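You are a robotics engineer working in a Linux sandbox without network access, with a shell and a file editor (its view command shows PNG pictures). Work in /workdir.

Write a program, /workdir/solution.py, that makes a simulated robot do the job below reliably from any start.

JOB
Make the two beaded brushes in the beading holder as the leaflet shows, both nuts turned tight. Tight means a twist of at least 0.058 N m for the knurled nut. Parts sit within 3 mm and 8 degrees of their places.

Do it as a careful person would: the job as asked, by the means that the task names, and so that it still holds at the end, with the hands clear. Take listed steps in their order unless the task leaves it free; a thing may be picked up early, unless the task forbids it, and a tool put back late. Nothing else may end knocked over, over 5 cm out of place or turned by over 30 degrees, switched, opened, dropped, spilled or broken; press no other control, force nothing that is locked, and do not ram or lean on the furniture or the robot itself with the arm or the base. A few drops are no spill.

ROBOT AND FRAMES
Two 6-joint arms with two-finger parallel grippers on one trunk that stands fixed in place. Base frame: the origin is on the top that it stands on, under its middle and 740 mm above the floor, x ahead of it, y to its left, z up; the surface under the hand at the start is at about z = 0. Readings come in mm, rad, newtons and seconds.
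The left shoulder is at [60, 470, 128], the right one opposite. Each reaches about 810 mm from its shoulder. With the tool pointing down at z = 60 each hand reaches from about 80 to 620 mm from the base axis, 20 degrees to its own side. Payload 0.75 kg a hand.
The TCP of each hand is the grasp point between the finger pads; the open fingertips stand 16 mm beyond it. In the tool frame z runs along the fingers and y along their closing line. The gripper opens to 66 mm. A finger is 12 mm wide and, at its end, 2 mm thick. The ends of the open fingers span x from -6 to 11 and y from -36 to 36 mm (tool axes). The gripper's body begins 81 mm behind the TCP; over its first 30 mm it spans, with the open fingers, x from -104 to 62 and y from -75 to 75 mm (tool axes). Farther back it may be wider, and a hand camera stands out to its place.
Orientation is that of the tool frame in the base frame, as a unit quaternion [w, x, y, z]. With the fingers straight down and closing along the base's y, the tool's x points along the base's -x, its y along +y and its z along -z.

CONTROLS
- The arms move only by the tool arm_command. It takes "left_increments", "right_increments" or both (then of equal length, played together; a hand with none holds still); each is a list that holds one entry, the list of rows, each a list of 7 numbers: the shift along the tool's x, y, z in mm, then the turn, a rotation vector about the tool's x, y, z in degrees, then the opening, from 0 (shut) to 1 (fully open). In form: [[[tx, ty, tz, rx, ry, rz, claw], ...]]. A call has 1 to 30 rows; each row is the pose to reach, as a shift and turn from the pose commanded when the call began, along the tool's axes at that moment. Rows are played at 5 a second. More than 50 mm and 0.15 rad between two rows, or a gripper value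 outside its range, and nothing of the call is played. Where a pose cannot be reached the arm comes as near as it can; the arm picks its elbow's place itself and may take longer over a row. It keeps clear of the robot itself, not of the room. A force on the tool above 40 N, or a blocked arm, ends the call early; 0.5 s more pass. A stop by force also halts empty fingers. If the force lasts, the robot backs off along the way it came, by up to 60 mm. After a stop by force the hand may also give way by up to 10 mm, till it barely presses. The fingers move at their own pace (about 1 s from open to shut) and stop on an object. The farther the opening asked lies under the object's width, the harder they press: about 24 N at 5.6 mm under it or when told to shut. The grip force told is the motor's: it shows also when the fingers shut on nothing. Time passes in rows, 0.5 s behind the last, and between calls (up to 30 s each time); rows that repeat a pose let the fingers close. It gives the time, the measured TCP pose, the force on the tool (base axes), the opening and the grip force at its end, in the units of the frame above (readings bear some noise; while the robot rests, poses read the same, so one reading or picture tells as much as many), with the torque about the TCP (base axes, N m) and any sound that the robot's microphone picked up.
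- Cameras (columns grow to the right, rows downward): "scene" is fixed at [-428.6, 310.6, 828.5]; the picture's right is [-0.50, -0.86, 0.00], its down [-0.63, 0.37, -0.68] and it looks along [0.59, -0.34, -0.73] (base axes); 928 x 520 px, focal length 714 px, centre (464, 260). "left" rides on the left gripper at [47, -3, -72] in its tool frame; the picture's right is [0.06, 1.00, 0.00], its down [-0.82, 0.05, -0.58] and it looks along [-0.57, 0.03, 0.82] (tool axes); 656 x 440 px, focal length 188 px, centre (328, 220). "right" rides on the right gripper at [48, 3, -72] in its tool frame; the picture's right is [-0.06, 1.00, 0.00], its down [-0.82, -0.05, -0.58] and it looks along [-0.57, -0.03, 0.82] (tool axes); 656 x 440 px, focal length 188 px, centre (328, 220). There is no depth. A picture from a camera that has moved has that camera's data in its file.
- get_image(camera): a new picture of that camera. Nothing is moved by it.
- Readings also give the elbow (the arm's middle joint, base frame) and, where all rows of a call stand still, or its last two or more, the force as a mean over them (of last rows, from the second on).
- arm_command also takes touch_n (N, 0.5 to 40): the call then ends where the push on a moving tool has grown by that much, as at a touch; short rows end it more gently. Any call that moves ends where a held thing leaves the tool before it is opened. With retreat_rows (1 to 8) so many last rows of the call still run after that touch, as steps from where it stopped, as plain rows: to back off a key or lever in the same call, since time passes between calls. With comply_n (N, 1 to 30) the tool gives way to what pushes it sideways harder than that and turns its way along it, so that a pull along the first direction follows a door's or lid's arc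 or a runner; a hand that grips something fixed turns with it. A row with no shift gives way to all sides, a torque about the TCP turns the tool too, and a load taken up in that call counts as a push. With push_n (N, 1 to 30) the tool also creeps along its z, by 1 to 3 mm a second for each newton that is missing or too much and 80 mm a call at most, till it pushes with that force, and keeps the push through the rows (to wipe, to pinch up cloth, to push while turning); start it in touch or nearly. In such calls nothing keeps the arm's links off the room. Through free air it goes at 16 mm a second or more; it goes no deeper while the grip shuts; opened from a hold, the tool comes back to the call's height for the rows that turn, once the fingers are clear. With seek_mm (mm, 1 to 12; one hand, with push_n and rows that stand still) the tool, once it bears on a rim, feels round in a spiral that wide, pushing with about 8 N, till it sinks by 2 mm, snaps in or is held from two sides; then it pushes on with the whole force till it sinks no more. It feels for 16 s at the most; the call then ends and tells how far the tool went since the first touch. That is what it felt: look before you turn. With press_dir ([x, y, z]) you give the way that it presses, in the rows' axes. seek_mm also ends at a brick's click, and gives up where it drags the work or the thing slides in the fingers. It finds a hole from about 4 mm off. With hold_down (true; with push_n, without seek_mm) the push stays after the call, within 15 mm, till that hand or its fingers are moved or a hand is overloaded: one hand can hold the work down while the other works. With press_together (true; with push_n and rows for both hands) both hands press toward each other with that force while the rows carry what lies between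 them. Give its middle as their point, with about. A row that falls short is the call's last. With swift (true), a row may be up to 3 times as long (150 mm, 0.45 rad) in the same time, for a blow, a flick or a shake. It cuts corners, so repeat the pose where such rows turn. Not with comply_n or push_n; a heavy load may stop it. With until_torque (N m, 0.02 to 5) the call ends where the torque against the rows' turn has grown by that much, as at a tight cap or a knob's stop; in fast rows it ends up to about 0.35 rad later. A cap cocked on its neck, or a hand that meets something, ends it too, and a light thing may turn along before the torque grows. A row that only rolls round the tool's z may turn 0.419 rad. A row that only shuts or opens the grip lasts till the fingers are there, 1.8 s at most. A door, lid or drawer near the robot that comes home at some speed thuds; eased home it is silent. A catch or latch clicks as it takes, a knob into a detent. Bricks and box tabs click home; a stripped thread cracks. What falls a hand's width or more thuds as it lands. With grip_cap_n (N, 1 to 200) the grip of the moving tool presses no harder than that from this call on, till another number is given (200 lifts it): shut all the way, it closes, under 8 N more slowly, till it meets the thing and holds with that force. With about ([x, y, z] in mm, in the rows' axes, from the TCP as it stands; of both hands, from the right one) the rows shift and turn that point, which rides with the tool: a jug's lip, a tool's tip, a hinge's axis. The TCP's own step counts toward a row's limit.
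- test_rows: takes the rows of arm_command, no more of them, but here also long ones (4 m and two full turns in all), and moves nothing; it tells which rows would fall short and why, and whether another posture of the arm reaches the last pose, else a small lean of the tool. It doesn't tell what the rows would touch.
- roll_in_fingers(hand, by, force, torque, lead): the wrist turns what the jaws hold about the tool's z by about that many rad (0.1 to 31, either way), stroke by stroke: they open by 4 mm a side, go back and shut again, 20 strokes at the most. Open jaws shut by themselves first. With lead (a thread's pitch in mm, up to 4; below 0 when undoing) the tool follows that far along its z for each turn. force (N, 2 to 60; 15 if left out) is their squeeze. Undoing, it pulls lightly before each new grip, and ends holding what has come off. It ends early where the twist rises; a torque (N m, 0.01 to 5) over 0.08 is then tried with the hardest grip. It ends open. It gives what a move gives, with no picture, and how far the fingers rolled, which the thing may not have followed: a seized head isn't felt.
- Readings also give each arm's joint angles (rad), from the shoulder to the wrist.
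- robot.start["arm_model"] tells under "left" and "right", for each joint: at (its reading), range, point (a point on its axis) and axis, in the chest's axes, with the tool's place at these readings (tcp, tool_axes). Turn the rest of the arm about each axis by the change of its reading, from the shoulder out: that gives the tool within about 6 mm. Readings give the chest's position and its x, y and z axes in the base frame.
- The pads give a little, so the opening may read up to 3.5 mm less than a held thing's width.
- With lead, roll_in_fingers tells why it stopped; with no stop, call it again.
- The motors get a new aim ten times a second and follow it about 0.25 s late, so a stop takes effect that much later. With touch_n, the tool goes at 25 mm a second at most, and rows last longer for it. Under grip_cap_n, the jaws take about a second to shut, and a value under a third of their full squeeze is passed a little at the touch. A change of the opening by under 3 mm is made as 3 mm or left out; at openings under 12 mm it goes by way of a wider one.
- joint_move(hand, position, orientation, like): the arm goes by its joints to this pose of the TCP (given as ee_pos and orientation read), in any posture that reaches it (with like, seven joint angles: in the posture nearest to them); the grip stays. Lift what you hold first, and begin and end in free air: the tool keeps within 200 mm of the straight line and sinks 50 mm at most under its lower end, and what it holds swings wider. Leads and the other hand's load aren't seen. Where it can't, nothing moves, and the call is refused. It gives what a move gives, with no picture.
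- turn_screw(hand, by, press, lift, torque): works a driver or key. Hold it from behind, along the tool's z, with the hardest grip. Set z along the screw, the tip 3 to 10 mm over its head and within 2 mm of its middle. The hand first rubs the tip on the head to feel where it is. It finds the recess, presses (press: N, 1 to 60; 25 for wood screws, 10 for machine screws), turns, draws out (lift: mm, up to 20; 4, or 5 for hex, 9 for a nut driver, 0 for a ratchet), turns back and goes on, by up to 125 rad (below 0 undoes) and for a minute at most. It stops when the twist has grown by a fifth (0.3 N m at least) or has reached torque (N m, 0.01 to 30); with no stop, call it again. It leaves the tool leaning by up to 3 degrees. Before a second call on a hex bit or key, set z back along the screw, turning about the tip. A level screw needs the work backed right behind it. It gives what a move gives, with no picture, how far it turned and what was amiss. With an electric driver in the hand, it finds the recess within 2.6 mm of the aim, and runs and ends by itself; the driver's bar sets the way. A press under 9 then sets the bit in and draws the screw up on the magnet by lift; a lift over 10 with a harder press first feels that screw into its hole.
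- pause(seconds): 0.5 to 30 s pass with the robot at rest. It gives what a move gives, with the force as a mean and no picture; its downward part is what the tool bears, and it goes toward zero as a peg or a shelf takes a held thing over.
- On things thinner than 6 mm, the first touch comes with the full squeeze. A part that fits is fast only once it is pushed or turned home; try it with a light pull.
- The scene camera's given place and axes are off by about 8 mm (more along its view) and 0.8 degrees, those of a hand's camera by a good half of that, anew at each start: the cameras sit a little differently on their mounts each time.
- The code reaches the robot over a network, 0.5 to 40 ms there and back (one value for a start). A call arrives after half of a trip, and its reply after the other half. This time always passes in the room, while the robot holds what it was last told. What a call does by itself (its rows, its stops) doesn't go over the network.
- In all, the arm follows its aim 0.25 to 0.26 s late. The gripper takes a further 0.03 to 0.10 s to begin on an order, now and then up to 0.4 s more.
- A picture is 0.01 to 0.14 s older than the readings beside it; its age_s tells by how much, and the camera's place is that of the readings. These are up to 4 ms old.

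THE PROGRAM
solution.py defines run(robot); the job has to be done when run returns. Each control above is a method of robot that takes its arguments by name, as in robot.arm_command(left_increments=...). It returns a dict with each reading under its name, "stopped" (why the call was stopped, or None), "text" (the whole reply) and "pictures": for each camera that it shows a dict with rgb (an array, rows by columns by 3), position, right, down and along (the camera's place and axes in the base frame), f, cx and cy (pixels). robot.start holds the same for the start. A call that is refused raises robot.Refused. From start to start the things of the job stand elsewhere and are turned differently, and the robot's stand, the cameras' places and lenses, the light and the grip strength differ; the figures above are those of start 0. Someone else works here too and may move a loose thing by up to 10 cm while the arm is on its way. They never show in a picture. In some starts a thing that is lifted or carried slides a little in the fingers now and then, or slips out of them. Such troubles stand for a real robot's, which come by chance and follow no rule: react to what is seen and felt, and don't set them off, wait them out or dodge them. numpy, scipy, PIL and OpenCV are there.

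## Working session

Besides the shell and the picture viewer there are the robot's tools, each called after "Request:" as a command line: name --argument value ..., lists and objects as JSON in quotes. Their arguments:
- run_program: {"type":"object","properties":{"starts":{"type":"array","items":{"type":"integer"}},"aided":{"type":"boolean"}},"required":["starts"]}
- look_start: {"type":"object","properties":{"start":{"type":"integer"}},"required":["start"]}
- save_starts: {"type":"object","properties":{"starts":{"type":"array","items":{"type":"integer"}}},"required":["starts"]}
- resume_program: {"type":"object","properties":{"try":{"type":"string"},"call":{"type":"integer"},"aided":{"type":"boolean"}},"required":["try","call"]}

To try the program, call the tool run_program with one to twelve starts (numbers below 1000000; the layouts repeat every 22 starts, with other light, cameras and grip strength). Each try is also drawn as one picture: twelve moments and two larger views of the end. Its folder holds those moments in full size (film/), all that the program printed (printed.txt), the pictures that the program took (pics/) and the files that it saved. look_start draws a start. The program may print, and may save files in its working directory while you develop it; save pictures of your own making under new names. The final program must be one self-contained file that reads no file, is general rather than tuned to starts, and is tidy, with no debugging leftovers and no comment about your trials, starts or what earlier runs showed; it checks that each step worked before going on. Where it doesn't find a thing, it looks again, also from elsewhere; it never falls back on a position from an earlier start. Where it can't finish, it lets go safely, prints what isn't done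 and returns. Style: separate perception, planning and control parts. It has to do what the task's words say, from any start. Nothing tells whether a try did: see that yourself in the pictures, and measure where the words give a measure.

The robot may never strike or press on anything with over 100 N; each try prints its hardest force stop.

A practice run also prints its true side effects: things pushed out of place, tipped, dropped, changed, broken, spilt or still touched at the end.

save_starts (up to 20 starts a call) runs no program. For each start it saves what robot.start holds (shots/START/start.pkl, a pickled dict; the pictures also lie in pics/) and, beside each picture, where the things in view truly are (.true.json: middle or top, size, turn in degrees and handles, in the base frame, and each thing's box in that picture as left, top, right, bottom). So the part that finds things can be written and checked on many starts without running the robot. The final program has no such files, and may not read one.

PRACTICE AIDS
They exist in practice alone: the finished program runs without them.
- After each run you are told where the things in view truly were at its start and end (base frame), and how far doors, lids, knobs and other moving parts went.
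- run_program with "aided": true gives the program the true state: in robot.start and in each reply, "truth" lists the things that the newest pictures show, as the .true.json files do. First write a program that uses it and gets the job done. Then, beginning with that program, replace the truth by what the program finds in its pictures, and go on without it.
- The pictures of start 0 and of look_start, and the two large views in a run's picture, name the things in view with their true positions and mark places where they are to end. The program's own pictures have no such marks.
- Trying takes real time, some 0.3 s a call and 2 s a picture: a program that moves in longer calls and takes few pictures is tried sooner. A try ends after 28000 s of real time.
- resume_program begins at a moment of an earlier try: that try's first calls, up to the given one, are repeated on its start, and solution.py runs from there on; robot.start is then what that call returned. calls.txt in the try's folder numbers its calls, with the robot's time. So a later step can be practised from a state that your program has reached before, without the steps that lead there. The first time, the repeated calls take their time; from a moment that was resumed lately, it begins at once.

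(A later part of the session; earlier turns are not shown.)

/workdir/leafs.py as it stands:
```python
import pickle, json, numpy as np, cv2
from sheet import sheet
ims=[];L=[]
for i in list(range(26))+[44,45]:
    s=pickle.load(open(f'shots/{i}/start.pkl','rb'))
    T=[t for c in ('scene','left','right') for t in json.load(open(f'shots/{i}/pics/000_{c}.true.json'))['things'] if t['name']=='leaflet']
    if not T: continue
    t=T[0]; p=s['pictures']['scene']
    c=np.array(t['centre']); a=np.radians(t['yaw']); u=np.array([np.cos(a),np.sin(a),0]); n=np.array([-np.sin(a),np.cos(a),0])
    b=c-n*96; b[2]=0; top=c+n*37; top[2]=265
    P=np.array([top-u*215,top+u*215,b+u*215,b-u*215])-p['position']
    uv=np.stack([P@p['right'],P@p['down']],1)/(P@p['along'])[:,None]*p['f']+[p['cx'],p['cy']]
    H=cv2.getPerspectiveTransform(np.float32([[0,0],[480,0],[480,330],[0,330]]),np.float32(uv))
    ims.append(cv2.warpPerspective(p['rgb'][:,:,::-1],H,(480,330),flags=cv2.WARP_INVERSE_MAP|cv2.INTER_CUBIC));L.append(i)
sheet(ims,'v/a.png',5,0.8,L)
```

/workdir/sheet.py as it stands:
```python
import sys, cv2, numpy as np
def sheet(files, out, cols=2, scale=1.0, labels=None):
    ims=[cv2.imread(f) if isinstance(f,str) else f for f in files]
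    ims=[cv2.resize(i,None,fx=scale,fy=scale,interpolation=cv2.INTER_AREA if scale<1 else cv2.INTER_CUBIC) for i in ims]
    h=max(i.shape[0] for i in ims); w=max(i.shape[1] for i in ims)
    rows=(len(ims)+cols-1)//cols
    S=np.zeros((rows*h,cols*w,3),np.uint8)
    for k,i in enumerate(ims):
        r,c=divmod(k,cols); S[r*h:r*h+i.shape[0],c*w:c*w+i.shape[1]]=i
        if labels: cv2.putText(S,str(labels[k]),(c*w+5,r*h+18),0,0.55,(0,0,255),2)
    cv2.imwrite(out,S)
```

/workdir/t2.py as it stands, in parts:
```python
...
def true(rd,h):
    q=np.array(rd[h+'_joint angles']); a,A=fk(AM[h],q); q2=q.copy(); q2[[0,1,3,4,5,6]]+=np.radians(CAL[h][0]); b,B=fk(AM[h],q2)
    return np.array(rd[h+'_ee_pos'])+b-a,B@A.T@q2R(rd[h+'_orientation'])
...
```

View /workdir/v/a.png

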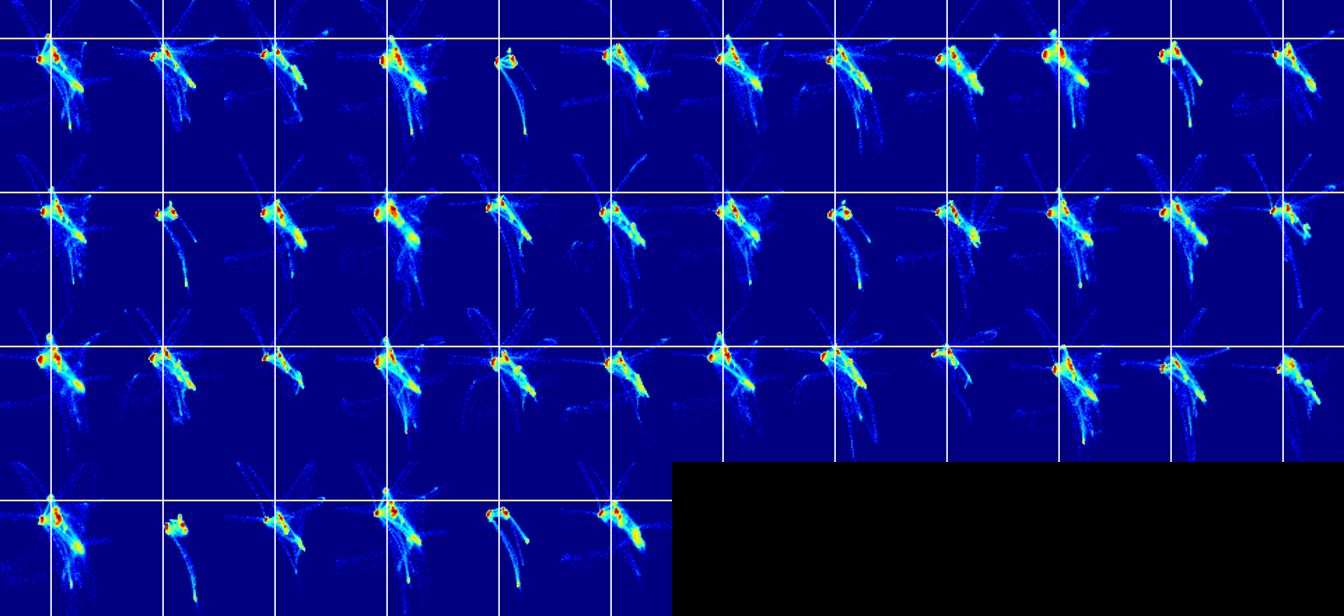

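```bash
mkdir -p /workdir/src /workdir/old && cd /workdir && mv exp?.py t?.py leafs.py calib*.py* kin*.py* xlib.py old/ 
cat > src/00_head.py <<'EOF'
"""Makes the two beaded brushes in the beading holder.

Parts of this file:
  GEOMETRY    poses and simple solids
  FACTS       sizes of the things, and the leaflet's recipe
  KINEMATICS  the arm's model and its calibration
  PERCEPTION  finding the station, the leaflet, the parts and what a hand holds
  PLANNING    clearance, paths and grasps
  CONTROL     moving the arms
  JOB         the steps of the leaflet, each one checked

Lengths are in mm and angles in rad. A pose is a 4 x 4 matrix; most functions take stacks of them.
"""
import itertools
from dataclasses import dataclass, field, replace
from functools import cached_property

import cv2
import numpy as np
from scipy import ndimage
from scipy.sparse.csgraph import dijkstra
from scipy.spatial.transform import Rotation


class Trouble(Exception):
    """A step has not worked."""


# ======================================================================================================
# GEOMETRY
# ======================================================================================================

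X, Y, Z = 0, 1, 2
DEG = np.pi / 180
UP = np.array([0.0, 0.0, 1.0])


def shift(x=0.0, y=0.0, z=0.0):
    """The pose that is only shifted."""
    offset = np.stack(np.broadcast_arrays(x, y, z), axis=-1)
    pose = np.tile(np.eye(4), offset.shape[:-1] + (1, 1))
    pose[..., :3, 3] = offset
    return pose


def turn(axis, angle):
    """The pose that is only turned about the x, y or z axis."""
    pose = shift(np.zeros(np.shape(angle)))
    i, j = (axis + 1) % 3, (axis + 2) % 3
    pose[..., i, i] = pose[..., j, j] = np.cos(angle)
    pose[..., j, i] = np.sin(angle)
    pose[..., i, j] = -np.sin(angle)
    return pose


def on_table(x, y, yaw, z=0.0):
    return shift(x, y, z) @ turn(Z, yaw)


def nudge(step):
    """The pose given by six numbers: a shift and a rotation vector."""
    step = np.asarray(step, float)
    pose = shift(step[..., 0], step[..., 1], step[..., 2])
    turns = Rotation.from_rotvec(step[..., 3:].reshape(-1, 3)).as_matrix()
    pose[..., :3, :3] = turns.reshape(step.shape[:-1] + (3, 3))
    return pose


def gap(first, second):
    """The six numbers that nudge the first pose into the second."""
    between = inverse(first) @ second
    turns = Rotation.from_matrix(between[..., :3, :3].reshape(-1, 3, 3)).as_rotvec()
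    return np.concatenate([place(between), turns.reshape(between.shape[:-2] + (3,))], axis=-1)


def inverse(pose):
    result = np.array(pose)
    result[..., :3, :3] = np.swapaxes(pose[..., :3, :3], -1, -2)
    result[..., :3, 3] = -np.einsum("...ij,...j->...i", result[..., :3, :3], place(pose))
    return result


def place(pose):
    return pose[..., :3, 3]


def axis_of(pose, axis):
    return pose[..., :3, axis]


def carry(pose, points):
    """Points that are given in the frame of a pose, in the frame that the pose is given in."""
    return np.asarray(points, float) @ np.swapaxes(pose[..., :3, :3], -1, -2) + place(pose)[..., None, :]


def length(vectors):
    return np.linalg.norm(vectors, axis=-1)


def unit(vectors):
    return vectors / np.maximum(length(vectors), 1e-9)[..., None]


def wrap(angle, period=2 * np.pi):
    return (angle + period / 2) % period - period / 2


def heading(vectors):
    return np.arctan2(vectors[..., 1], vectors[..., 0])


def slant(vectors):
    """The angle between unit vectors and the vertical."""
    return np.arccos(np.clip(vectors[..., 2], -1, 1))


def pointing(position, direction):
    """A pose whose z axis has this direction and whose y axis is level."""
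    return on_table(*position[:2], heading(direction), position[2]) @ turn(Y, slant(unit(direction)))


def grid(*axes):
    """All combinations of the given values, one in each row."""
    return np.stack(np.meshgrid(*map(np.atleast_1d, axes), indexing="ij"), axis=-1).reshape(-1, len(axes)) * 1.0


def slopes(function, values, step=1e-4):
    """The value of a function that takes stacks of vectors, and its Jacobian."""
    results = function(values + np.vstack([np.zeros(len(values)), step * np.eye(len(values))]))
    return results[0], np.moveaxis(results[1:] - results[0], 0, -1) / step


@dataclass
class Solid:
    """A box, or a cylinder about its z axis, given by its middle and its half sizes."""
    name: str
    pose: np.ndarray
    half: tuple
    round: bool = False

    def moved(self, pose):
        return replace(self, pose=pose @ self.pose)


def block(name, x, y, size, bottom=0.0):
    return Solid(name, shift(x, y, bottom + size[2] / 2), tuple(np.divide(size, 2)))


def cylinder(name, start, end, radius):
    start, end = np.array(start, float), np.array(end, float)
    return Solid(name, pointing((start + end) / 2, end - start), (radius, radius, length(end - start) / 2), True)


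def distances(solids, points):
    """How far the points lie outside each solid; the solids run along the last axis."""
    inward = inverse(np.array([solid.pose for solid in solids])).astype(np.float32)
    half = np.array([solid.half for solid in solids], np.float32)
    is_round = np.array([solid.round for solid in solids])
    flat = np.asarray(points, np.float32).reshape(-1, 3)
    x, y, z = (np.abs(flat @ inward[:, k, :3].T + inward[:, k, 3]) for k in (X, Y, Z))
    x[:, is_round], y[:, is_round] = np.sqrt(x[:, is_round] ** 2 + y[:, is_round] ** 2), 0
    x, y, z = x - half[:, X], y - half[:, Y], z - half[:, Z]
    outside = np.sqrt(np.maximum(x, 0) ** 2 + np.maximum(y, 0) ** 2 + np.maximum(z, 0) ** 2)
    inside = np.minimum(np.maximum(np.maximum(x, y), z), 0)
    return (outside + inside).reshape(np.shape(points)[:-1] + (len(solids),))
EOF
cat > src/10_facts.py <<'EOF'
# ======================================================================================================
# FACTS
# ======================================================================================================

# The station: the holder, the pin board and the brush rest. Its frame lies on the table under the
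# holder's middle; seen from the holder's label, x points away and y to the left.
HOLDER_TOP = 67.6
HOLDER = block("holder", 0, 0, (59.8, 169.7, HOLDER_TOP))
BOARD = block("board", 0, 275, (109.6, 269.2, 8))
REST = block("rest", 12.3, -235, (144.8, 149.7, 5.2))
WOODWORK = (HOLDER, BOARD, REST)
SOCKET_SIZE = (16.8, 27.8)
SOCKET_Y = {"left": 42.0, "right": -42.0}
FITTINGS = (
    [block("bracket", 0, y, (22, 20, 6)) for y in (-95, 95)]
    + [cylinder("pin", (x, 275 + y, 8), (x, 275 + y, 17), 1.5) for x, y in grid((-29, 29), np.arange(-108, 109, 54))]
    + [block("notch", 53, y, (10, 18, 28)) for y in (-197, -273)]
)

# The leaflet stands like an easel. Its frame lies under its middle, and its face looks toward -x.
LEAFLET_WIDTH, LEAFLET_DEPTH, LEAFLET_HEIGHT, LEAFLET_LEAN = 420.0, 193.0, 265.0, 26 * DEG
LEAFLET_SLOPE = LEAFLET_HEIGHT / np.cos(LEAFLET_LEAN)
LEAFLET_FOOT = shift(-LEAFLET_DEPTH / 2) @ turn(Y, LEAFLET_LEAN)
LEAFLET = (
    Solid("leaflet", LEAFLET_FOOT @ shift(10, 0, LEAFLET_SLOPE / 2), (10, LEAFLET_WIDTH / 2, LEAFLET_SLOPE / 2)),
    block("leaflet", 62, 0, (70, LEAFLET_WIDTH, LEAFLET_HEIGHT)),
    block("leaflet", 20, 0, (130, LEAFLET_WIDTH, 100)),
)

# The robot's own post, in the base frame, and the foot of an arm, about its shoulder.
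POST = (
    cylinder("post", (0, 0, 0), (0, 0, 36), 51),
    cylinder("post", (3, 0, 0), (3, 0, 100), 38),
    cylinder("post", (10, 0, 90), (-160, 0, 570), 21),
)
ARM_FOOT = (
    cylinder("foot", (0, 0, 0), (0, 0, 18), 105),
    cylinder("foot", (0, 0, 0), (0, 0, 90), 72),
    cylinder("foot", (0, 0, 0), (0, 0, 160), 58),
    block("foot", -130, 0, (130, 96, 55)),
)

FULL_OPENING = 66.0
FINGERTIP = np.array([4.5, 0.0, 16.0])
EOF
cat > src/20_kinematics.py <<'EOF'
# ======================================================================================================
# KINEMATICS
# ======================================================================================================

JOINTS = [0, 1, 3, 4, 5, 6]
TOOL_ALONG_ARM = turn(Y, np.pi / 2)


class Chain:
    """An arm with a waist, a shoulder, an elbow and a wrist whose three axes meet."""

    def __init__(self, model, chest_height):
        points = np.array(model["point"])
        self.shoulder = points[1] + chest_height * UP
        upper = points[3] - points[1]
        self.upper = length(upper)
        self.fore = length(points[5] - points[3])
        self.hand = length(model["tcp"] - points[5])
        self.mirror = np.sign(model["axis"][0][Z])
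        outward = np.cross(model["axis"][1], UP)
        self.crank = np.arctan2(upper @ outward, upper[Z]) - model["at"][1]
        self.limits = np.array(model["range"])[JOINTS].T

    def frames(self, joints):
        """The elbow's place, the wrist's place and the tool's pose."""
        waist, shoulder, elbow, roll, bend, spin = np.moveaxis(joints, -1, 0)
        plane = shift(*self.shoulder) @ turn(Z, self.mirror * waist)
        at_elbow = plane @ turn(Y, shoulder + self.crank) @ shift(z=self.upper)
        at_wrist = at_elbow @ turn(Y, elbow - self.crank - np.pi / 2) @ shift(self.fore)
        hand = at_wrist @ turn(X, self.mirror * roll) @ turn(Y, bend) @ turn(X, self.mirror * spin)
        return place(at_elbow), place(at_wrist), hand @ shift(self.hand) @ TOOL_ALONG_ARM

    def tool(self, joints):
        return self.frames(joints)[2]

    def solve(self, tool):
        """The joint angles for a pose of the tool, with the elbow up; NaN where it is out of reach."""
        wrist = place(tool) - self.hand * axis_of(tool, Z) - self.shoulder
        span, rise = length(wrist), np.arctan2(wrist[..., Z], length(wrist[..., :2]))
        with np.errstate(invalid="ignore"):
            at_shoulder = np.arccos((self.upper ** 2 + span ** 2 - self.fore ** 2) / (2 * self.upper * span))
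            at_wrist = np.arccos((self.fore ** 2 + span ** 2 - self.upper ** 2) / (2 * self.fore * span))
        shoulder, dip = np.pi / 2 - rise - at_shoulder - self.crank, at_wrist - rise
        hand = turn(Y, -dip) @ turn(Z, -heading(wrist)) @ tool @ TOOL_ALONG_ARM.T
        return np.stack([
            self.mirror * heading(wrist), shoulder, dip - shoulder + np.pi / 2,
            self.mirror * np.arctan2(hand[..., 1, 0], -hand[..., 2, 0]),
            np.arccos(np.clip(hand[..., 0, 0], -1, 1)),
            self.mirror * np.arctan2(hand[..., 0, 1], hand[..., 0, 2])], axis=-1)

    def ease(self, joints):
        """How far a posture lies from the joints' ends, a stretched elbow and a straight wrist."""
        low = np.maximum(self.limits[0] + 0.09, (-2.6, -1.0, 0.6, -2.0, 0.3, -np.inf))
        high = np.minimum(self.limits[1] - 0.09, (2.6, 1.2, 2.8, 2.0, np.inf, np.inf))
        return np.nan_to_num(np.minimum(joints - low, high - joints).min(axis=-1), nan=-1.0)

    def weight(self, joints):
        """The torque (N m) that the arm's own weight puts on each joint."""
        step = 1e-4
        elbow, wrist, tool = self.frames(joints[..., None, :] + np.vstack([np.zeros(6), step * np.eye(6)]))
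        hand = place(tool @ shift(5, 0, -110))
        energy = 9.81e-3 * (0.72 * elbow[..., Z] + 0.65 * wrist[..., Z] + 0.6 * hand[..., Z])
        return (energy[..., :1] - energy[..., 1:]) / step


class Calibration:
    """What lies between an arm's readings and the truth: each joint's zero, its flex under the arm's
    weight, and the seat of the hand's camera."""
    SPREAD = np.r_[[2 * DEG] * 6, 1e-6, 0.002, 0.002, 0.01, 0.01, 1e-6, [6.0] * 3, [0.6 * DEG] * 3]

    def __init__(self, chain, given_seat):
        self.chain, self.given_seat = chain, given_seat
        self.values = np.zeros(len(self.SPREAD))
        self.covariance = np.diag(self.SPREAD ** 2)

    def error(self, joints, values=None):
        """True joint angles less those read."""
        values = self.values if values is None else values
        return values[..., :6] + values[..., 6:12] * self.chain.weight(joints)

    def seat(self, values=None):
        """The camera's pose in the tool frame."""
        return self.given_seat @ nudge((self.values if values is None else values)[..., 12:])

    def camera(self, joints_read, values=None):
        return self.chain.tool(joints_read + self.error(joints_read, values)) @ self.seat(values)
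EOF
cat > src/30_vision.py <<'EOF'
# ======================================================================================================
# PERCEPTION: pictures
# ======================================================================================================

def picture_pose(picture):
    """The camera's pose as the picture tells it: x to the right, y down, z along the view."""
    pose = shift(*picture["position"])
    pose[:3, :3] = Rotation.from_matrix(np.stack([picture[k] for k in ("right", "down", "along")], 1)).as_matrix()
    return pose


def chroma(rgb):
    """The logarithms of red and of blue over green; shade leaves them nearly as they are."""
    logs = np.log(rgb + 8.0)
    return logs[..., ::2] - logs[..., 1:2]


def table_colour(rgb, seed=None):
    """The colour of the table, which is the greenest of the large areas, in this camera's cast."""
    pixels = cv2.blur(rgb, (3, 3))[::3, ::3].reshape(-1, 3).astype(np.float32)
    pixels = pixels[pixels.mean(axis=1) > 60]
    tints = chroma(pixels)
    if seed is None:
        low, high = np.percentile(tints[:, 0], (2, 8))
        seed = np.median(pixels[(tints[:, 0] >= low) & (tints[:, 0] <= high)], axis=0)
    for _ in range(4):
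        near = length((tints - chroma(seed)) / (0.05, 0.09)) < 1
        if near.sum() > 600:
            seed = np.median(pixels[near], axis=0)
    return seed


@dataclass
class View:
    """A picture with its camera. Colours are judged against the table's."""
    rgb: np.ndarray
    focal: float
    centre: np.ndarray
    pose: np.ndarray
    table: np.ndarray

    @classmethod
    def of(cls, picture, pose, table=None):
        centre = np.array([picture["cx"], picture["cy"]]) - 0.5
        return cls(picture["rgb"], picture["f"], centre, pose, table_colour(picture["rgb"], table))

    @cached_property
    def colour(self):
        """The picture, scaled so that the table in full light is (100, 100, 100)."""
        return cv2.GaussianBlur(self.rgb.astype(np.float32), (0, 0), 0.6) * np.float32(100 / self.table)

    @cached_property
    def materials(self):
        """Masks of the plain materials."""
        colour = cv2.GaussianBlur(self.colour, (0, 0), 0.7)
        red, blue = np.moveaxis(chroma(colour), -1, 0)
        light = colour.mean(axis=-1)
        return {
            "table": (np.abs(red) < 0.07) & (np.abs(blue) < 0.13) & (light > 45),
            "paper": (np.abs(red - 0.19) < 0.08) & (np.abs(blue - 0.04) < 0.13) & (light > 60),
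            "wood": (np.abs(red - 0.46) < 0.16) & (np.abs(blue + 0.32) < 0.2) & (light > 40),
        }

    def project(self, points, pose=None):
        """Pixels of points in the base frame; NaN for those behind the camera."""
        local = carry(inverse(self.pose if pose is None else pose), points)
        depth = np.where(local[..., 2:] > 5, local[..., 2:], np.nan)
        return local[..., :2] / depth * self.focal + self.centre

    def rays(self, pixels):
        flat = (np.asarray(pixels) - self.centre) / self.focal
        return unit(np.concatenate([flat, np.ones_like(flat[..., :1])], axis=-1) @ self.pose[:3, :3].T)

    def at_height(self, pixels, z):
        """Where the pixels' rays meet a level plane."""
        rays = self.rays(pixels)
        return place(self.pose) + rays * ((z - place(self.pose)[Z]) / rays[..., Z])[..., None]

    def shows(self, pixels, border=0):
        return np.all((pixels >= border) & (pixels <= np.array(self.rgb.shape[1::-1]) - 1 - border), axis=-1)


def sample(image, pixels):
    """The image's values at these pixels, and zero outside it."""
    pixels = np.nan_to_num(pixels, nan=-9.0).clip(-9, 9999).astype(np.float32)
    rows = pixels.reshape(-1, pixels.shape[-2], 2)
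    values = cv2.remap(np.asarray(image, np.float32), rows, None, cv2.INTER_LINEAR)
    return values.reshape(pixels.shape[:-1] + image.shape[2:])


EDGE_STEP = 0.5


def profiles(view, pixels, normals, reach):
    """Colours along lines across an outline: the offsets, and for each offset the colour a little
    inside it, just inside it, just outside it and a little outside it."""
    offsets = np.arange(-reach - 2, reach + 2.01, EDGE_STEP)
    colours = sample(view.colour, pixels[:, None] + offsets[:, None] * normals[:, None])
    return offsets[4:-4], (colours[:, :-8], colours[:, 3:-5], colours[:, 5:-3], colours[:, 8:])


def best_edges(offsets, strength, allowed, least):
    """On each line, the offset of the strongest allowed edge, nearer ones being preferred, or NaN."""
    before, here, after = strength[:, :-2], strength[:, 1:-1], strength[:, 2:]
    peaks = allowed[:, 1:-1] & (here >= before) & (here >= after) & (here > least)
    best = np.argmax(peaks * here * np.exp(-0.5 * (offsets[1:-1] / offsets[-1]) ** 2), axis=1)
    pick = np.arange(len(best)), best
    bend = np.minimum(before[pick] - 2 * here[pick] + after[pick], -1e-6)
    return np.where(peaks[pick], offsets[1:-1][best] + 0.5 * EDGE_STEP * (before[pick] - after[pick]) / bend, np.nan)


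def robust_fit(residuals, values, prior, scale, rounds=4):
    """Values near zero (prior: their inverse covariance) that make most residuals small.
    Gives them, the residuals, and the normal equations of the residuals alone."""
    for _ in range(rounds):
        errors, jacobian = map(np.nan_to_num, slopes(residuals, values))
        weighted = jacobian.T / (scale ** 2 + errors ** 2)
        information, pull = weighted @ jacobian, weighted @ (jacobian @ values - errors)
        values = np.linalg.solve(information + prior, pull)
    return values, residuals(values[None])[0], (information, pull)
EOF
cat > src/32_station.py <<'EOF'
# ======================================================================================================
# PERCEPTION: the station, the leaflet and the cameras' true poses
# ======================================================================================================

def rim(solid, margin, z, spacing=22.0):
    """Points round a block's outline, that far outside it, at a height."""
    half = np.add(solid.half[:2], margin)
    xs, ys = (np.linspace(-h, h, int(2 * h / spacing) + 2) for h in half)
    points = np.vstack([grid(xs, (-half[Y], half[Y]), z), grid((-half[X], half[X]), ys[1:-1], z)])
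    return points + place(solid.pose) * (1, 1, 0)


def top_of(solid):
    return place(solid.pose)[Z] + solid.half[Z]


WOOD_INSIDE = np.vstack([rim(solid, -margin, top_of(solid)) for solid in WOODWORK for margin in (6, 22)])
WOOD_OUTSIDE = np.vstack([rim(solid, 10, 0) for solid in WOODWORK])
LEAFLET_INSIDE = carry(LEAFLET_FOOT, grid(0, np.linspace(-1, 1, 11) * (LEAFLET_WIDTH / 2 - 5), (6, 25, 90, 190, 285)))
LEAFLET_OUTSIDE = np.vstack([
    grid(-LEAFLET_DEPTH / 2 - np.array([6, 25]), np.linspace(-1, 1, 11) * LEAFLET_WIDTH / 2, 0),
    grid(-LEAFLET_DEPTH / 2 + np.array([0, 20, 40]), np.array([-1, 1]) * (LEAFLET_WIDTH / 2 + 6), 0)])


def evidence(view, material):
    """Images that speak for a thing of this material, and for the free table beside it."""
    thing, table = (view.materials[name].astype(np.float32) for name in (material, "table"))
    return thing - table, table - 0.5 * thing


def find_on_table(views, material, inside, outside, guess=None):
    """The pose of a large thing standing on the table, from points that lie on it and beside it.
    Also gives the share of the pictures' support for it, from -1 to 1."""
    images = [evidence(view, material) for view in views]

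    def support(points, which):
        return sum(sample(image[which], view.project(points)) for view, image in zip(views, images))

    def scores(guesses):
        poses = on_table(*guesses.T)
        return sum(support(carry(poses, points), k).mean(axis=-1) for k, points in enumerate((inside, outside)))

    steps = np.array([20.0, 20.0, 9 * DEG])
    if guess is None:
        cells = np.arange(-45, 46) * steps[0]
        maps, guesses = {}, []
        for k, points in enumerate((inside, outside)):
            for z in np.unique(points[:, Z]):
                maps[k, z] = support(grid(cells, cells, z).reshape(len(cells), -1, 3), k) / len(points)
        for yaw in np.arange(-np.pi, np.pi, steps[2]):
            total = 0
            for k, points in enumerate((inside, outside)):
                for x, y, z in carry(turn(Z, yaw), points):
                    total = total + np.roll(maps[k, z], (-round(x / steps[0]), -round(y / steps[1])), axis=(0, 1))
            i, j = np.unravel_index(np.argmax(total), total.shape)
            guesses.append((total[i, j], cells[i], cells[j], yaw))
        guesses = [np.array(guess[1:]) for guess in sorted(guesses)[-5:]]
    else:
        guesses = [np.r_[place(guess)[:2], heading(axis_of(guess, X))]]
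    results = []
    for best in guesses:
        for size in (0.6, 0.3, 0.15, 0.07):
            trials = best + grid(*[np.arange(-2, 3)] * 3) * steps * size
            marks = scores(trials)
            best = trials[marks > marks.max() - 1e-3].mean(axis=0)
        results.append((marks.max(), *best))
    mark, *best = max(results)
    return on_table(*best), mark / (2 * len(views))


def station_edges():
    """Points on the woodwork's edges and the sockets' rims: places, directions, the normals of the
    two faces that meet there, and whether each is on a socket."""
    rows, axes = [], np.eye(3)

    def add(middle, along, half, first, second, is_socket, spacing):
        for t in np.linspace(-1, 1, int(2 * half / spacing)) * (half - 3):
            rows.append((middle + t * along, along, first, second, is_socket))

    for solid, k, u, v in itertools.product(WOODWORK, (X, Y, Z), (-1, 1), (-1, 1)):
        i, j = (k + 1) % 3, (k + 2) % 3
        middle = place(solid.pose) + axes[i] * u * solid.half[i] + axes[j] * v * solid.half[j]
        add(middle, axes[k], solid.half[k], axes[i] * u, axes[j] * v, False, 6 if solid is HOLDER else 10)
    for y, k, u in itertools.product(SOCKET_Y.values(), (X, Y), (-1, 1)):
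        middle = (0, y, HOLDER_TOP) + axes[1 - k] * u * SOCKET_SIZE[1 - k] / 2
        add(middle, axes[k], SOCKET_SIZE[k] / 2, UP, -axes[1 - k] * u, True, 4)
    return [np.array(column) for column in zip(*rows)]


STATION_EDGES = station_edges()


def match_station(view, camera, reach, open_sockets):
    """Edge points of the station with the pixels and normals at which the picture shows them.
    The camera's pose is given in the station's frame."""
    points, along, first, second, is_socket = STATION_EDGES
    facing = [np.sum((place(camera) - points) * normal, axis=1) > 0 for normal in (first, second)]
    pixels = view.project(points, camera)
    seen = np.where(is_socket, facing[0] & open_sockets, facing[0] != facing[1]) & view.shows(pixels, 5)
    if not seen.any():
        return points[seen], pixels[seen], pixels[seen]
    points, pixels, is_socket = points[seen], pixels[seen], is_socket[seen, None]
    outward = second[seen] + np.where(is_socket, 0, first[seen])
    normals = unit(view.project(points + 0.1 * along[seen], camera) - pixels)[:, ::-1] * (-1, 1)
    normals *= np.sign(np.sum((view.project(points + 0.1 * outward, camera) - pixels) * normals, axis=1))[:, None]
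    offsets, (inner, before, after, outer) = profiles(view, pixels, normals, reach)
    drop, red_inside, red_outside = before - after, chroma(inner)[..., 0], chroma(outer)[..., 0]
    into_socket = (red_outside > 0.15) & (outer.sum(axis=-1) < 0.75 * inner.sum(axis=-1))
    onto_table = (red_outside < 0.14) & (outer.mean(axis=-1) > 32)
    found = best_edges(offsets, np.where(is_socket, drop.mean(axis=-1), drop[..., 0] - drop[..., 1]),
                       (red_inside > 0.25) & np.where(is_socket, into_socket, onto_table), 3.0)
    good = np.isfinite(found)
    return points[good], (pixels + found[:, None] * normals)[good], normals[good]


def rough_camera(view, camera, covariance):
    """The nudge, among those likely, that lays the woodwork best over the wood in the picture."""
    images = [cv2.GaussianBlur(image, (0, 0), 1.5) for image in evidence(view, "wood")]
    random, mean, spread = np.random.default_rng(0), np.zeros(6), covariance
    for _ in range(7):
        trials = random.multivariate_normal(mean, spread, 500)
        marks = sum(sample(image, view.project(points, camera @ nudge(trials))).sum(axis=-1)
                    for image, points in zip(images, (WOOD_INSIDE, WOOD_OUTSIDE)))
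        marks -= 0.5 * np.sum(trials @ np.linalg.inv(covariance) * trials, axis=1)
        best = trials[np.argsort(marks)[-40:]]
        mean, spread = best.mean(axis=0), 1.5 * np.cov(best.T) + 1e-3 * covariance
    return mean


@dataclass
class Fix:
    """A hand camera's pose in the station's frame, measured in one picture."""
    pose: np.ndarray
    covariance: np.ndarray


def fix_camera(view, camera, covariance, open_sockets):
    """Measures the camera's pose from the station's edges, starting at a guess; None if it can't."""
    rough = np.trace(covariance[3:, 3:]) > (0.8 * DEG) ** 2
    values, prior = rough_camera(view, camera, covariance) if rough else np.zeros(6), np.linalg.inv(covariance)
    for reach in (9, 6, 4, 2.5, 2) if rough else (5, 3, 2):
        points, pixels, normals = match_station(view, camera @ nudge(values), reach, open_sockets)
        if len(points) < 25:
            return None
        values, errors, (information, pull) = robust_fit(
            lambda v: np.sum((view.project(points, camera @ nudge(v)) - pixels) * normals, axis=-1),
            values, prior, 0.25 * reach)
    if np.mean(np.abs(errors) < 0.8) < 0.7:
        return None
    spread = np.linalg.inv(information + 0.01 * prior)
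    return Fix(camera @ nudge(spread @ (pull + 0.01 * prior @ values)), spread)


CAMERA_JITTER = np.diag(np.r_[[0.4] * 3, [0.1 * DEG] * 3] ** 2)


class Surveyor:
    """Finds the station's pose and the arms' calibrations together, from fixes of the hand cameras."""
    STATION_SPREAD = np.array([20.0, 20.0, 2.5 * DEG])

    def __init__(self, station, calibrations):
        self.guess, self.calibrations, self.fixes = station, calibrations, []
        self.spread = np.concatenate([self.STATION_SPREAD] + [Calibration.SPREAD] * len(calibrations))
        self.values, self.covariance = np.zeros(len(self.spread)), np.diag(self.spread ** 2)

    def station(self, values=None):
        values = self.values if values is None else values
        return self.guess @ on_table(values[..., 0], values[..., 1], values[..., 2])

    def share(self, hand):
        first = 3 + len(Calibration.SPREAD) * list(self.calibrations).index(hand)
        return slice(first, first + len(Calibration.SPREAD))

    def camera(self, hand, joints_read, values):
        """A camera's pose in the station's frame."""
        own = values[..., self.share(hand)]
        return inverse(self.station(values)) @ self.calibrations[hand].camera(joints_read, own)

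    def expect(self, hand, joints_read):
        """Where the camera should be, and how surely."""
        pose = self.camera(hand, joints_read, self.values)
        _, jacobian = slopes(lambda v: gap(pose, self.camera(hand, joints_read, v)), self.values)
        return pose, jacobian @ self.covariance @ jacobian.T + CAMERA_JITTER

    def add(self, hand, joints_read, fix):
        self.fixes.append((hand, joints_read, fix))
        for _ in range(3):
            information, pull = np.diag(self.spread ** -2), -self.values / self.spread ** 2
            for hand, joints_read, fix in self.fixes:
                error, jacobian = slopes(lambda v: gap(fix.pose, self.camera(hand, joints_read, v)), self.values)
                weight = np.linalg.inv(fix.covariance + CAMERA_JITTER)
                if self.count(hand) > 3 and fix is not self.fixes[-1][2]:
                    weight /= 1 + error @ weight @ error / 40
                information += jacobian.T @ weight @ jacobian
                pull -= jacobian.T @ weight @ error
            self.covariance = np.linalg.inv(information)
            self.values = self.values + self.covariance @ pull
        for hand, calibration in self.calibrations.items():
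            calibration.values = self.values[self.share(hand)]

    def count(self, hand):
        return sum(entry[0] == hand for entry in self.fixes)
EOF
cat > load.py <<'EOF'
"""dev: exec the sources into one namespace"""
import glob, sys, types, pickle, json
m=types.ModuleType('sol'); sys.modules['sol']=m
for f in sorted(glob.glob('/workdir/src/*.py')): exec(compile(open(f).read(),f,'exec'),m.__dict__)
globals().update({k:v for k,v in m.__dict__.items() if not k.startswith('__')})
from sheet import sheet
np.set_printoptions(precision=2,suppress=True,linewidth=190)
class U(pickle.Unpickler):
    def find_class(s,mod,name):
        if mod.split('.')[0] not in('numpy','builtins','collections','scipy','copyreg') and name in m.__dict__: return m.__dict__[name]
        return super().find_class(mod,name)
def unp(f): return U(open(f,'rb')).load()
def truth0(s):
    th={}
    for f in glob.glob(f'/workdir/shots/{s}/pics/*.true.json'):
        for t in json.load(open(f))['things']: th[t['name'],tuple(t['centre'])]=t
    return list(th.values())
EOF
cat > t1.py <<'EOF'
from load import *
import time
for s in list(range(26))+[44,45]:
    st=pickle.load(open(f'shots/{s}/start.pkl','rb')); t=time.time()
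    V=[View.of(p,picture_pose(p)) for c,p in st['pictures'].items()]
    S,m=find_on_table(V[:1] if list(st['pictures'])[0]=='scene' else 1/0,'wood',WOOD_INSIDE,WOOD_OUTSIDE)
    L,m2=find_on_table(V,'paper',LEAFLET_INSIDE,LEAFLET_OUTSIDE)
    th={t['name']:t for t in truth0(s)}; l=th.get('leaflet')
    print(s,place(S)[:2].round(),round(heading(axis_of(S,0))/DEG,1),round(m,2),'| leaf',(place(L)[:2]-(l['centre'][:2] if l else 0)).round(),round(wrap(heading(axis_of(L,0))-(l['yaw']+90 if l else 0)*DEG)/DEG,1),round(m2,2),[tuple(v.table.astype(int).tolist()) for v in V],round(time.time()-t,1))
EOF
python t1.py
```

```text
0 [147. -32.] 0.0 0.73 | leaf [-16.  23.] -1.3 0.68 [(135, 152, 121), (133, 150, 122), (115, 130, 108)] 0.3
1 [154.  70.] 0.0 0.78 | leaf [-9. 17.] -2.5 0.53 [(144, 151, 118), (128, 131, 101), (145, 155, 130)] 0.3
2 [160.  42.] -0.9 0.81 | leaf [-4. -9.] -1.1 0.59 [(125, 131, 104), (136, 147, 116), (145, 156, 126)] 0.3
3 [143. -54.] -1.1 0.77 | leaf [  91. -151.] 72.9 0.41 [(134, 154, 129), (148, 163, 136), (167, 181, 152)] 0.3
4 [165. -62.] -0.9 0.9 | leaf [ 3. 13.] -1.3 0.47 [(137, 150, 120), (140, 149, 117), (139, 157, 126)] 0.3
5 [160. -52.] 0.2 0.67 | leaf [125. 223.] -53.7 0.54 [(139, 153, 124), (158, 175, 151), (152, 166, 135)] 0.3
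6 [170. -62.] 0.0 0.67 | leaf [426.  15.] 0.7 0.45 [(117, 123, 98), (116, 122, 95), (120, 133, 106)] 0.3
7 [166. -43.] -0.2 0.88 | leaf [2. 2.] -1.6 0.66 [(123, 137, 107), (127, 140, 112), (169, 188, 154)] 0.3
8 [174. -57.] 0.0 0.87 | leaf [-14.  18.] -3.3 0.5 [(120, 135, 117), (149, 169, 149), (141, 156, 138)] 0.3
9 [178. -51.] -0.4 0.88 | leaf [17. 25.] -1.6 0.6 [(133, 147, 125), (153, 163, 138), (156, 163, 137)] 0.3
10 [184. -55.] 0.4 0.84 | leaf [417. 383.] 1.3 0.5 [(144, 163, 146), (131, 148, 134), (160, 182, 168)] 0.3
11 [175. -57.] 0.0 0.89 | leaf [-1. -5.] 1.6 0.58 [(151, 158, 123), (134, 146, 117), (195, 203, 161)] 0.3
12 [162. -34.] -0.3 0.72 | leaf [-22.  14.] -4.0 0.48 [(156, 170, 140), (178, 172, 130), (176, 194, 157)] 0.3
13 [150.  51.] -0.9 0.68 | leaf [440. 406.] -16.9 0.41 [(122, 137, 118), (114, 128, 109), (143, 159, 138)] 0.3
14 [125. -53.] -179.8 0.8 | leaf [467. 315.] 0.3 0.52 [(146, 155, 118), (120, 135, 108), (126, 139, 111)] 0.3
15 [160. -60.] 0.4 0.83 | leaf [-4. -6.] -1.6 0.68 [(130, 150, 133), (120, 131, 111), (152, 167, 146)] 0.3
16 [154. -43.] -0.7 0.85 | leaf [481. -12.] 0.7 0.55 [(129, 144, 122), (131, 148, 124), (136, 154, 131)] 0.3
17 [172.   3.] 0.9 0.7 | leaf [-10.   6.] 0.7 0.5 [(116, 147, 127), (123, 138, 116), (136, 161, 141)] 0.3
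18 [168.  61.] -0.6 0.82 | leaf [-10. -14.] -0.4 0.42 [(127, 143, 118), (119, 130, 107), (137, 154, 131)] 0.3
19 [178.  54.] 0.7 0.8 | leaf [ 16. -16.] 0.7 0.4 [(139, 160, 144), (147, 169, 151), (151, 163, 142)] 0.3
20 [177. -59.] -0.4 0.85 | leaf [12. -6.] -1.2 0.5 [(107, 132, 112), (125, 150, 129), (130, 150, 130)] 0.3
21 [119. -35.] 0.4 0.7 | leaf [ 1. 18.] -2.0 0.61 [(111, 123, 100), (138, 156, 128), (128, 146, 121)] 0.3
22 [177. -60.] 0.6 0.77 | leaf [-9. 38.] -2.8 0.57 [(154, 169, 141), (126, 132, 108), (140, 151, 128)] 0.3
23 [173.  54.] -0.2 0.77 | leaf [ -4. -19.] -3.2 0.48 [(105, 118, 97), (132, 138, 112), (137, 152, 130)] 0.3
24 [158.  68.] 0.3 0.79 | leaf [-7. 17.] -1.6 0.5 [(127, 144, 125), (108, 121, 103), (148, 166, 146)] 0.3
25 [151. -49.] -0.4 0.83 | leaf [-13.   3.] -1.2 0.53 [(139, 150, 128), (113, 126, 111), (123, 139, 123)] 0.3
44 [159. -43.] -0.2 0.78 | leaf [-8. 20.] -0.4 0.61 [(149, 164, 142), (141, 156, 134), (182, 197, 168)] 0.3
45 [151.  67.] -0.6 0.83 | leaf [446.  86.] 3.2 0.55 [(151, 166, 136), (153, 168, 137), (144, 156, 128)] 0.3
```

```bash
cd /workdir && python - <<'EOF'
import re
s=open('src/32_station.py').read()
a=s.index('def find_on_table'); b=s.index('def station_edges')
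s=s[:a]+'''def find_on_table(views, material, inside, outside, around, reach, swing):
    """The pose of a large thing on the table, from points that lie on it and beside it. The search
    spans +-reach and +-swing about a pose. Also gives the pictures' support for it, from -1 to 1."""
    images = [evidence(view, material) for view in views]
    cell, yaw_step = 20.0, 8 * DEG

    def support(points, side):
        points = carry(around, points)
        return sum(sample(image[side], view.project(points)) for view, image in zip(views, images))

    def marks(trials):
        poses = on_table(*trials.T)
        return support(carry(poses, inside), 0).mean(axis=-1) + support(carry(poses, outside), 1).mean(axis=-1)

    cells = np.arange(-45, 46) * cell
    plane = grid(cells, cells, 0).reshape(len(cells), len(cells), 3)
    layers = [(support(plane + z * UP, side) / len(points), points[points[:, Z] == z])
              for side, points in enumerate((inside, outside)) for z in np.unique(points[:, Z])]
    rough = []
    for yaw in np.arange(-swing, swing + 1e-6, yaw_step):
        total = sum(np.roll(layer, (-round(x / cell), -round(y / cell)), axis=(0, 1))
                    for layer, points in layers for x, y, _ in carry(turn(Z, yaw), points))
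        total[length(plane) > reach] = -np.inf
        rough.append((total.max(), *plane.reshape(-1, 3)[np.argmax(total), :2], yaw))
    fine = []
    for _, *best in sorted(rough)[-4:]:
        for size in (0.6, 0.3, 0.15, 0.07):
            trials = best + grid(*[np.arange(-2, 3)] * 3) * (cell, cell, yaw_step) * size
            scores = marks(trials)
            best = trials[scores > scores.max() - 1e-3].mean(axis=0)
        fine.append((scores.max(), *best))
    score, *best = max(fine)
    return around @ on_table(*best), score / (2 * len(views))


def find_station(views):
    return find_on_table(views, "wood", WOOD_INSIDE, WOOD_OUTSIDE, np.eye(4), 450, np.pi)


def find_leaflet(views, station):
    """The leaflet stands behind the station and faces it."""
    return find_on_table(views, "paper", LEAFLET_INSIDE, LEAFLET_OUTSIDE, station @ shift(270), 230, 40 * DEG)


'''+s[b:]
open('src/32_station.py','w').write(s)
EOF
cat > t1.py <<'EOF'
from load import *
import time
for s in list(range(26))+[44,45]:
    st=pickle.load(open(f'shots/{s}/start.pkl','rb')); t=time.time()
    V=[View.of(p,picture_pose(p)) for c,p in st['pictures'].items()]
    S,m=find_station(V[:1])
    L,m2=find_leaflet(V,S);L1,m1=find_leaflet(V[:1],S)
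    th={t['name']:t for t in truth0(s)}; l=th.get('leaflet')
    e=lambda L:((place(L)[:2]-(l['centre'][:2] if l else 0)).round(),round(wrap(heading(axis_of(L,0))-(l['yaw']+90 if l else 0)*DEG)/DEG))
    print(s,'| leaf',*e(L),round(m2,2),'scene only',*e(L1),round(m1,2),place(inverse(S)@L)[:2].round(),round(heading(axis_of(inverse(S)@L,0))/DEG))
EOF
python t1.py
```

```text
0 | leaf [-18.  35.] -1 0.68 scene only [-22.  31.] -1 0.82 [236. -66.] 12
1 | leaf [-9. 17.] -3 0.54 scene only [-6. 18.] 0 0.9 [294.  20.] 5
2 | leaf [ -2. -16.] 0 0.59 scene only [-4. -7.] -1 0.74 [306. -11.] -12
3 | leaf [-11. -47.] 6 0.38 scene only [-18. -12.] -1 0.88 [299. -80.] 18
4 | leaf [  7. -16.] -1 0.48 scene only [ 5. -9.] -2 0.78 [288. 107.] 10
5 | leaf [ 8. 40.] 1 0.54 scene only [-2. -2.] 1 0.68 [270. -83.] -6
6 | leaf [429.  15.] 2 0.45 scene only [442.  73.] 0 0.78 [257.  78.] 2
7 | leaf [-5. 24.] -2 0.65 scene only [3. 6.] 0 0.77 [280. -42.] 19
8 | leaf [-10.  43.] -4 0.5 scene only [ 9. -5.] 0 0.76 [269. -46.] -9
9 | leaf [18. -1.] -2 0.61 scene only [17. -0.] 0 0.71 [277. -80.] 2
10 | leaf [ 8. 32.] 0 0.52 scene only [25.  3.] 1 0.79 [262. -51.] -1
11 | leaf [-2. -5.] 2 0.58 scene only [16. -3.] 0 0.7 [285.   2.] -1
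12 | leaf [-24.  43.] -2 0.48 scene only [-3. 20.] 0 0.88 [253. 141.] 6
13 | leaf [-14.   4.] -1 0.41 scene only [-23.   9.] -1 0.88 [ 254. -100.] 16
14 | leaf [-190.  -28.] 175 0.24 scene only [-190.  -28.] 175 0.72 [316. -25.] -5
15 | leaf [-1. 17.] -3 0.69 scene only [-1. -5.] 0 0.79 [289. -33.] -12
16 | leaf [482. -12.] 1 0.56 scene only [478.  -5.] 1 0.88 [326.  36.] 2
17 | leaf [-10.   7.] 1 0.5 scene only [10. 12.] 0 0.83 [287. -74.] -7
18 | leaf [-10. -13.] -1 0.42 scene only [ 3. 11.] -1 0.88 [ 281. -129.] 8
19 | leaf [13. 47.] 0 0.42 scene only [15.  7.] 0 0.9 [250. -71.] 2
20 | leaf [12.  7.] -1 0.49 scene only [18. -6.] 0 0.8 [323.  23.] 7
21 | leaf [ -9. -21.] -1 0.59 scene only [ 9. 18.] 0 0.82 [306. -13.] -13
22 | leaf [-9. 35.] -3 0.56 scene only [16. -1.] 0 0.83 [216. -40.] 9
23 | leaf [ -7. -16.] -4 0.48 scene only [8. 1.] 0 0.9 [279.   0.] 3
24 | leaf [-8. 17.] -1 0.49 scene only [-8. 17.] -1 0.89 [302. -10.] -15
25 | leaf [-12.   3.] -1 0.53 scene only [-15.   2.] -1 0.77 [288. -38.] 10
44 | leaf [-14.  41.] -1 0.61 scene only [-8. 20.] -1 0.82 [229. -48.] 12
45 | leaf [446.  86.] 4 0.55 scene only [449.  86.] 6 0.9 [295.  23.] 5
```

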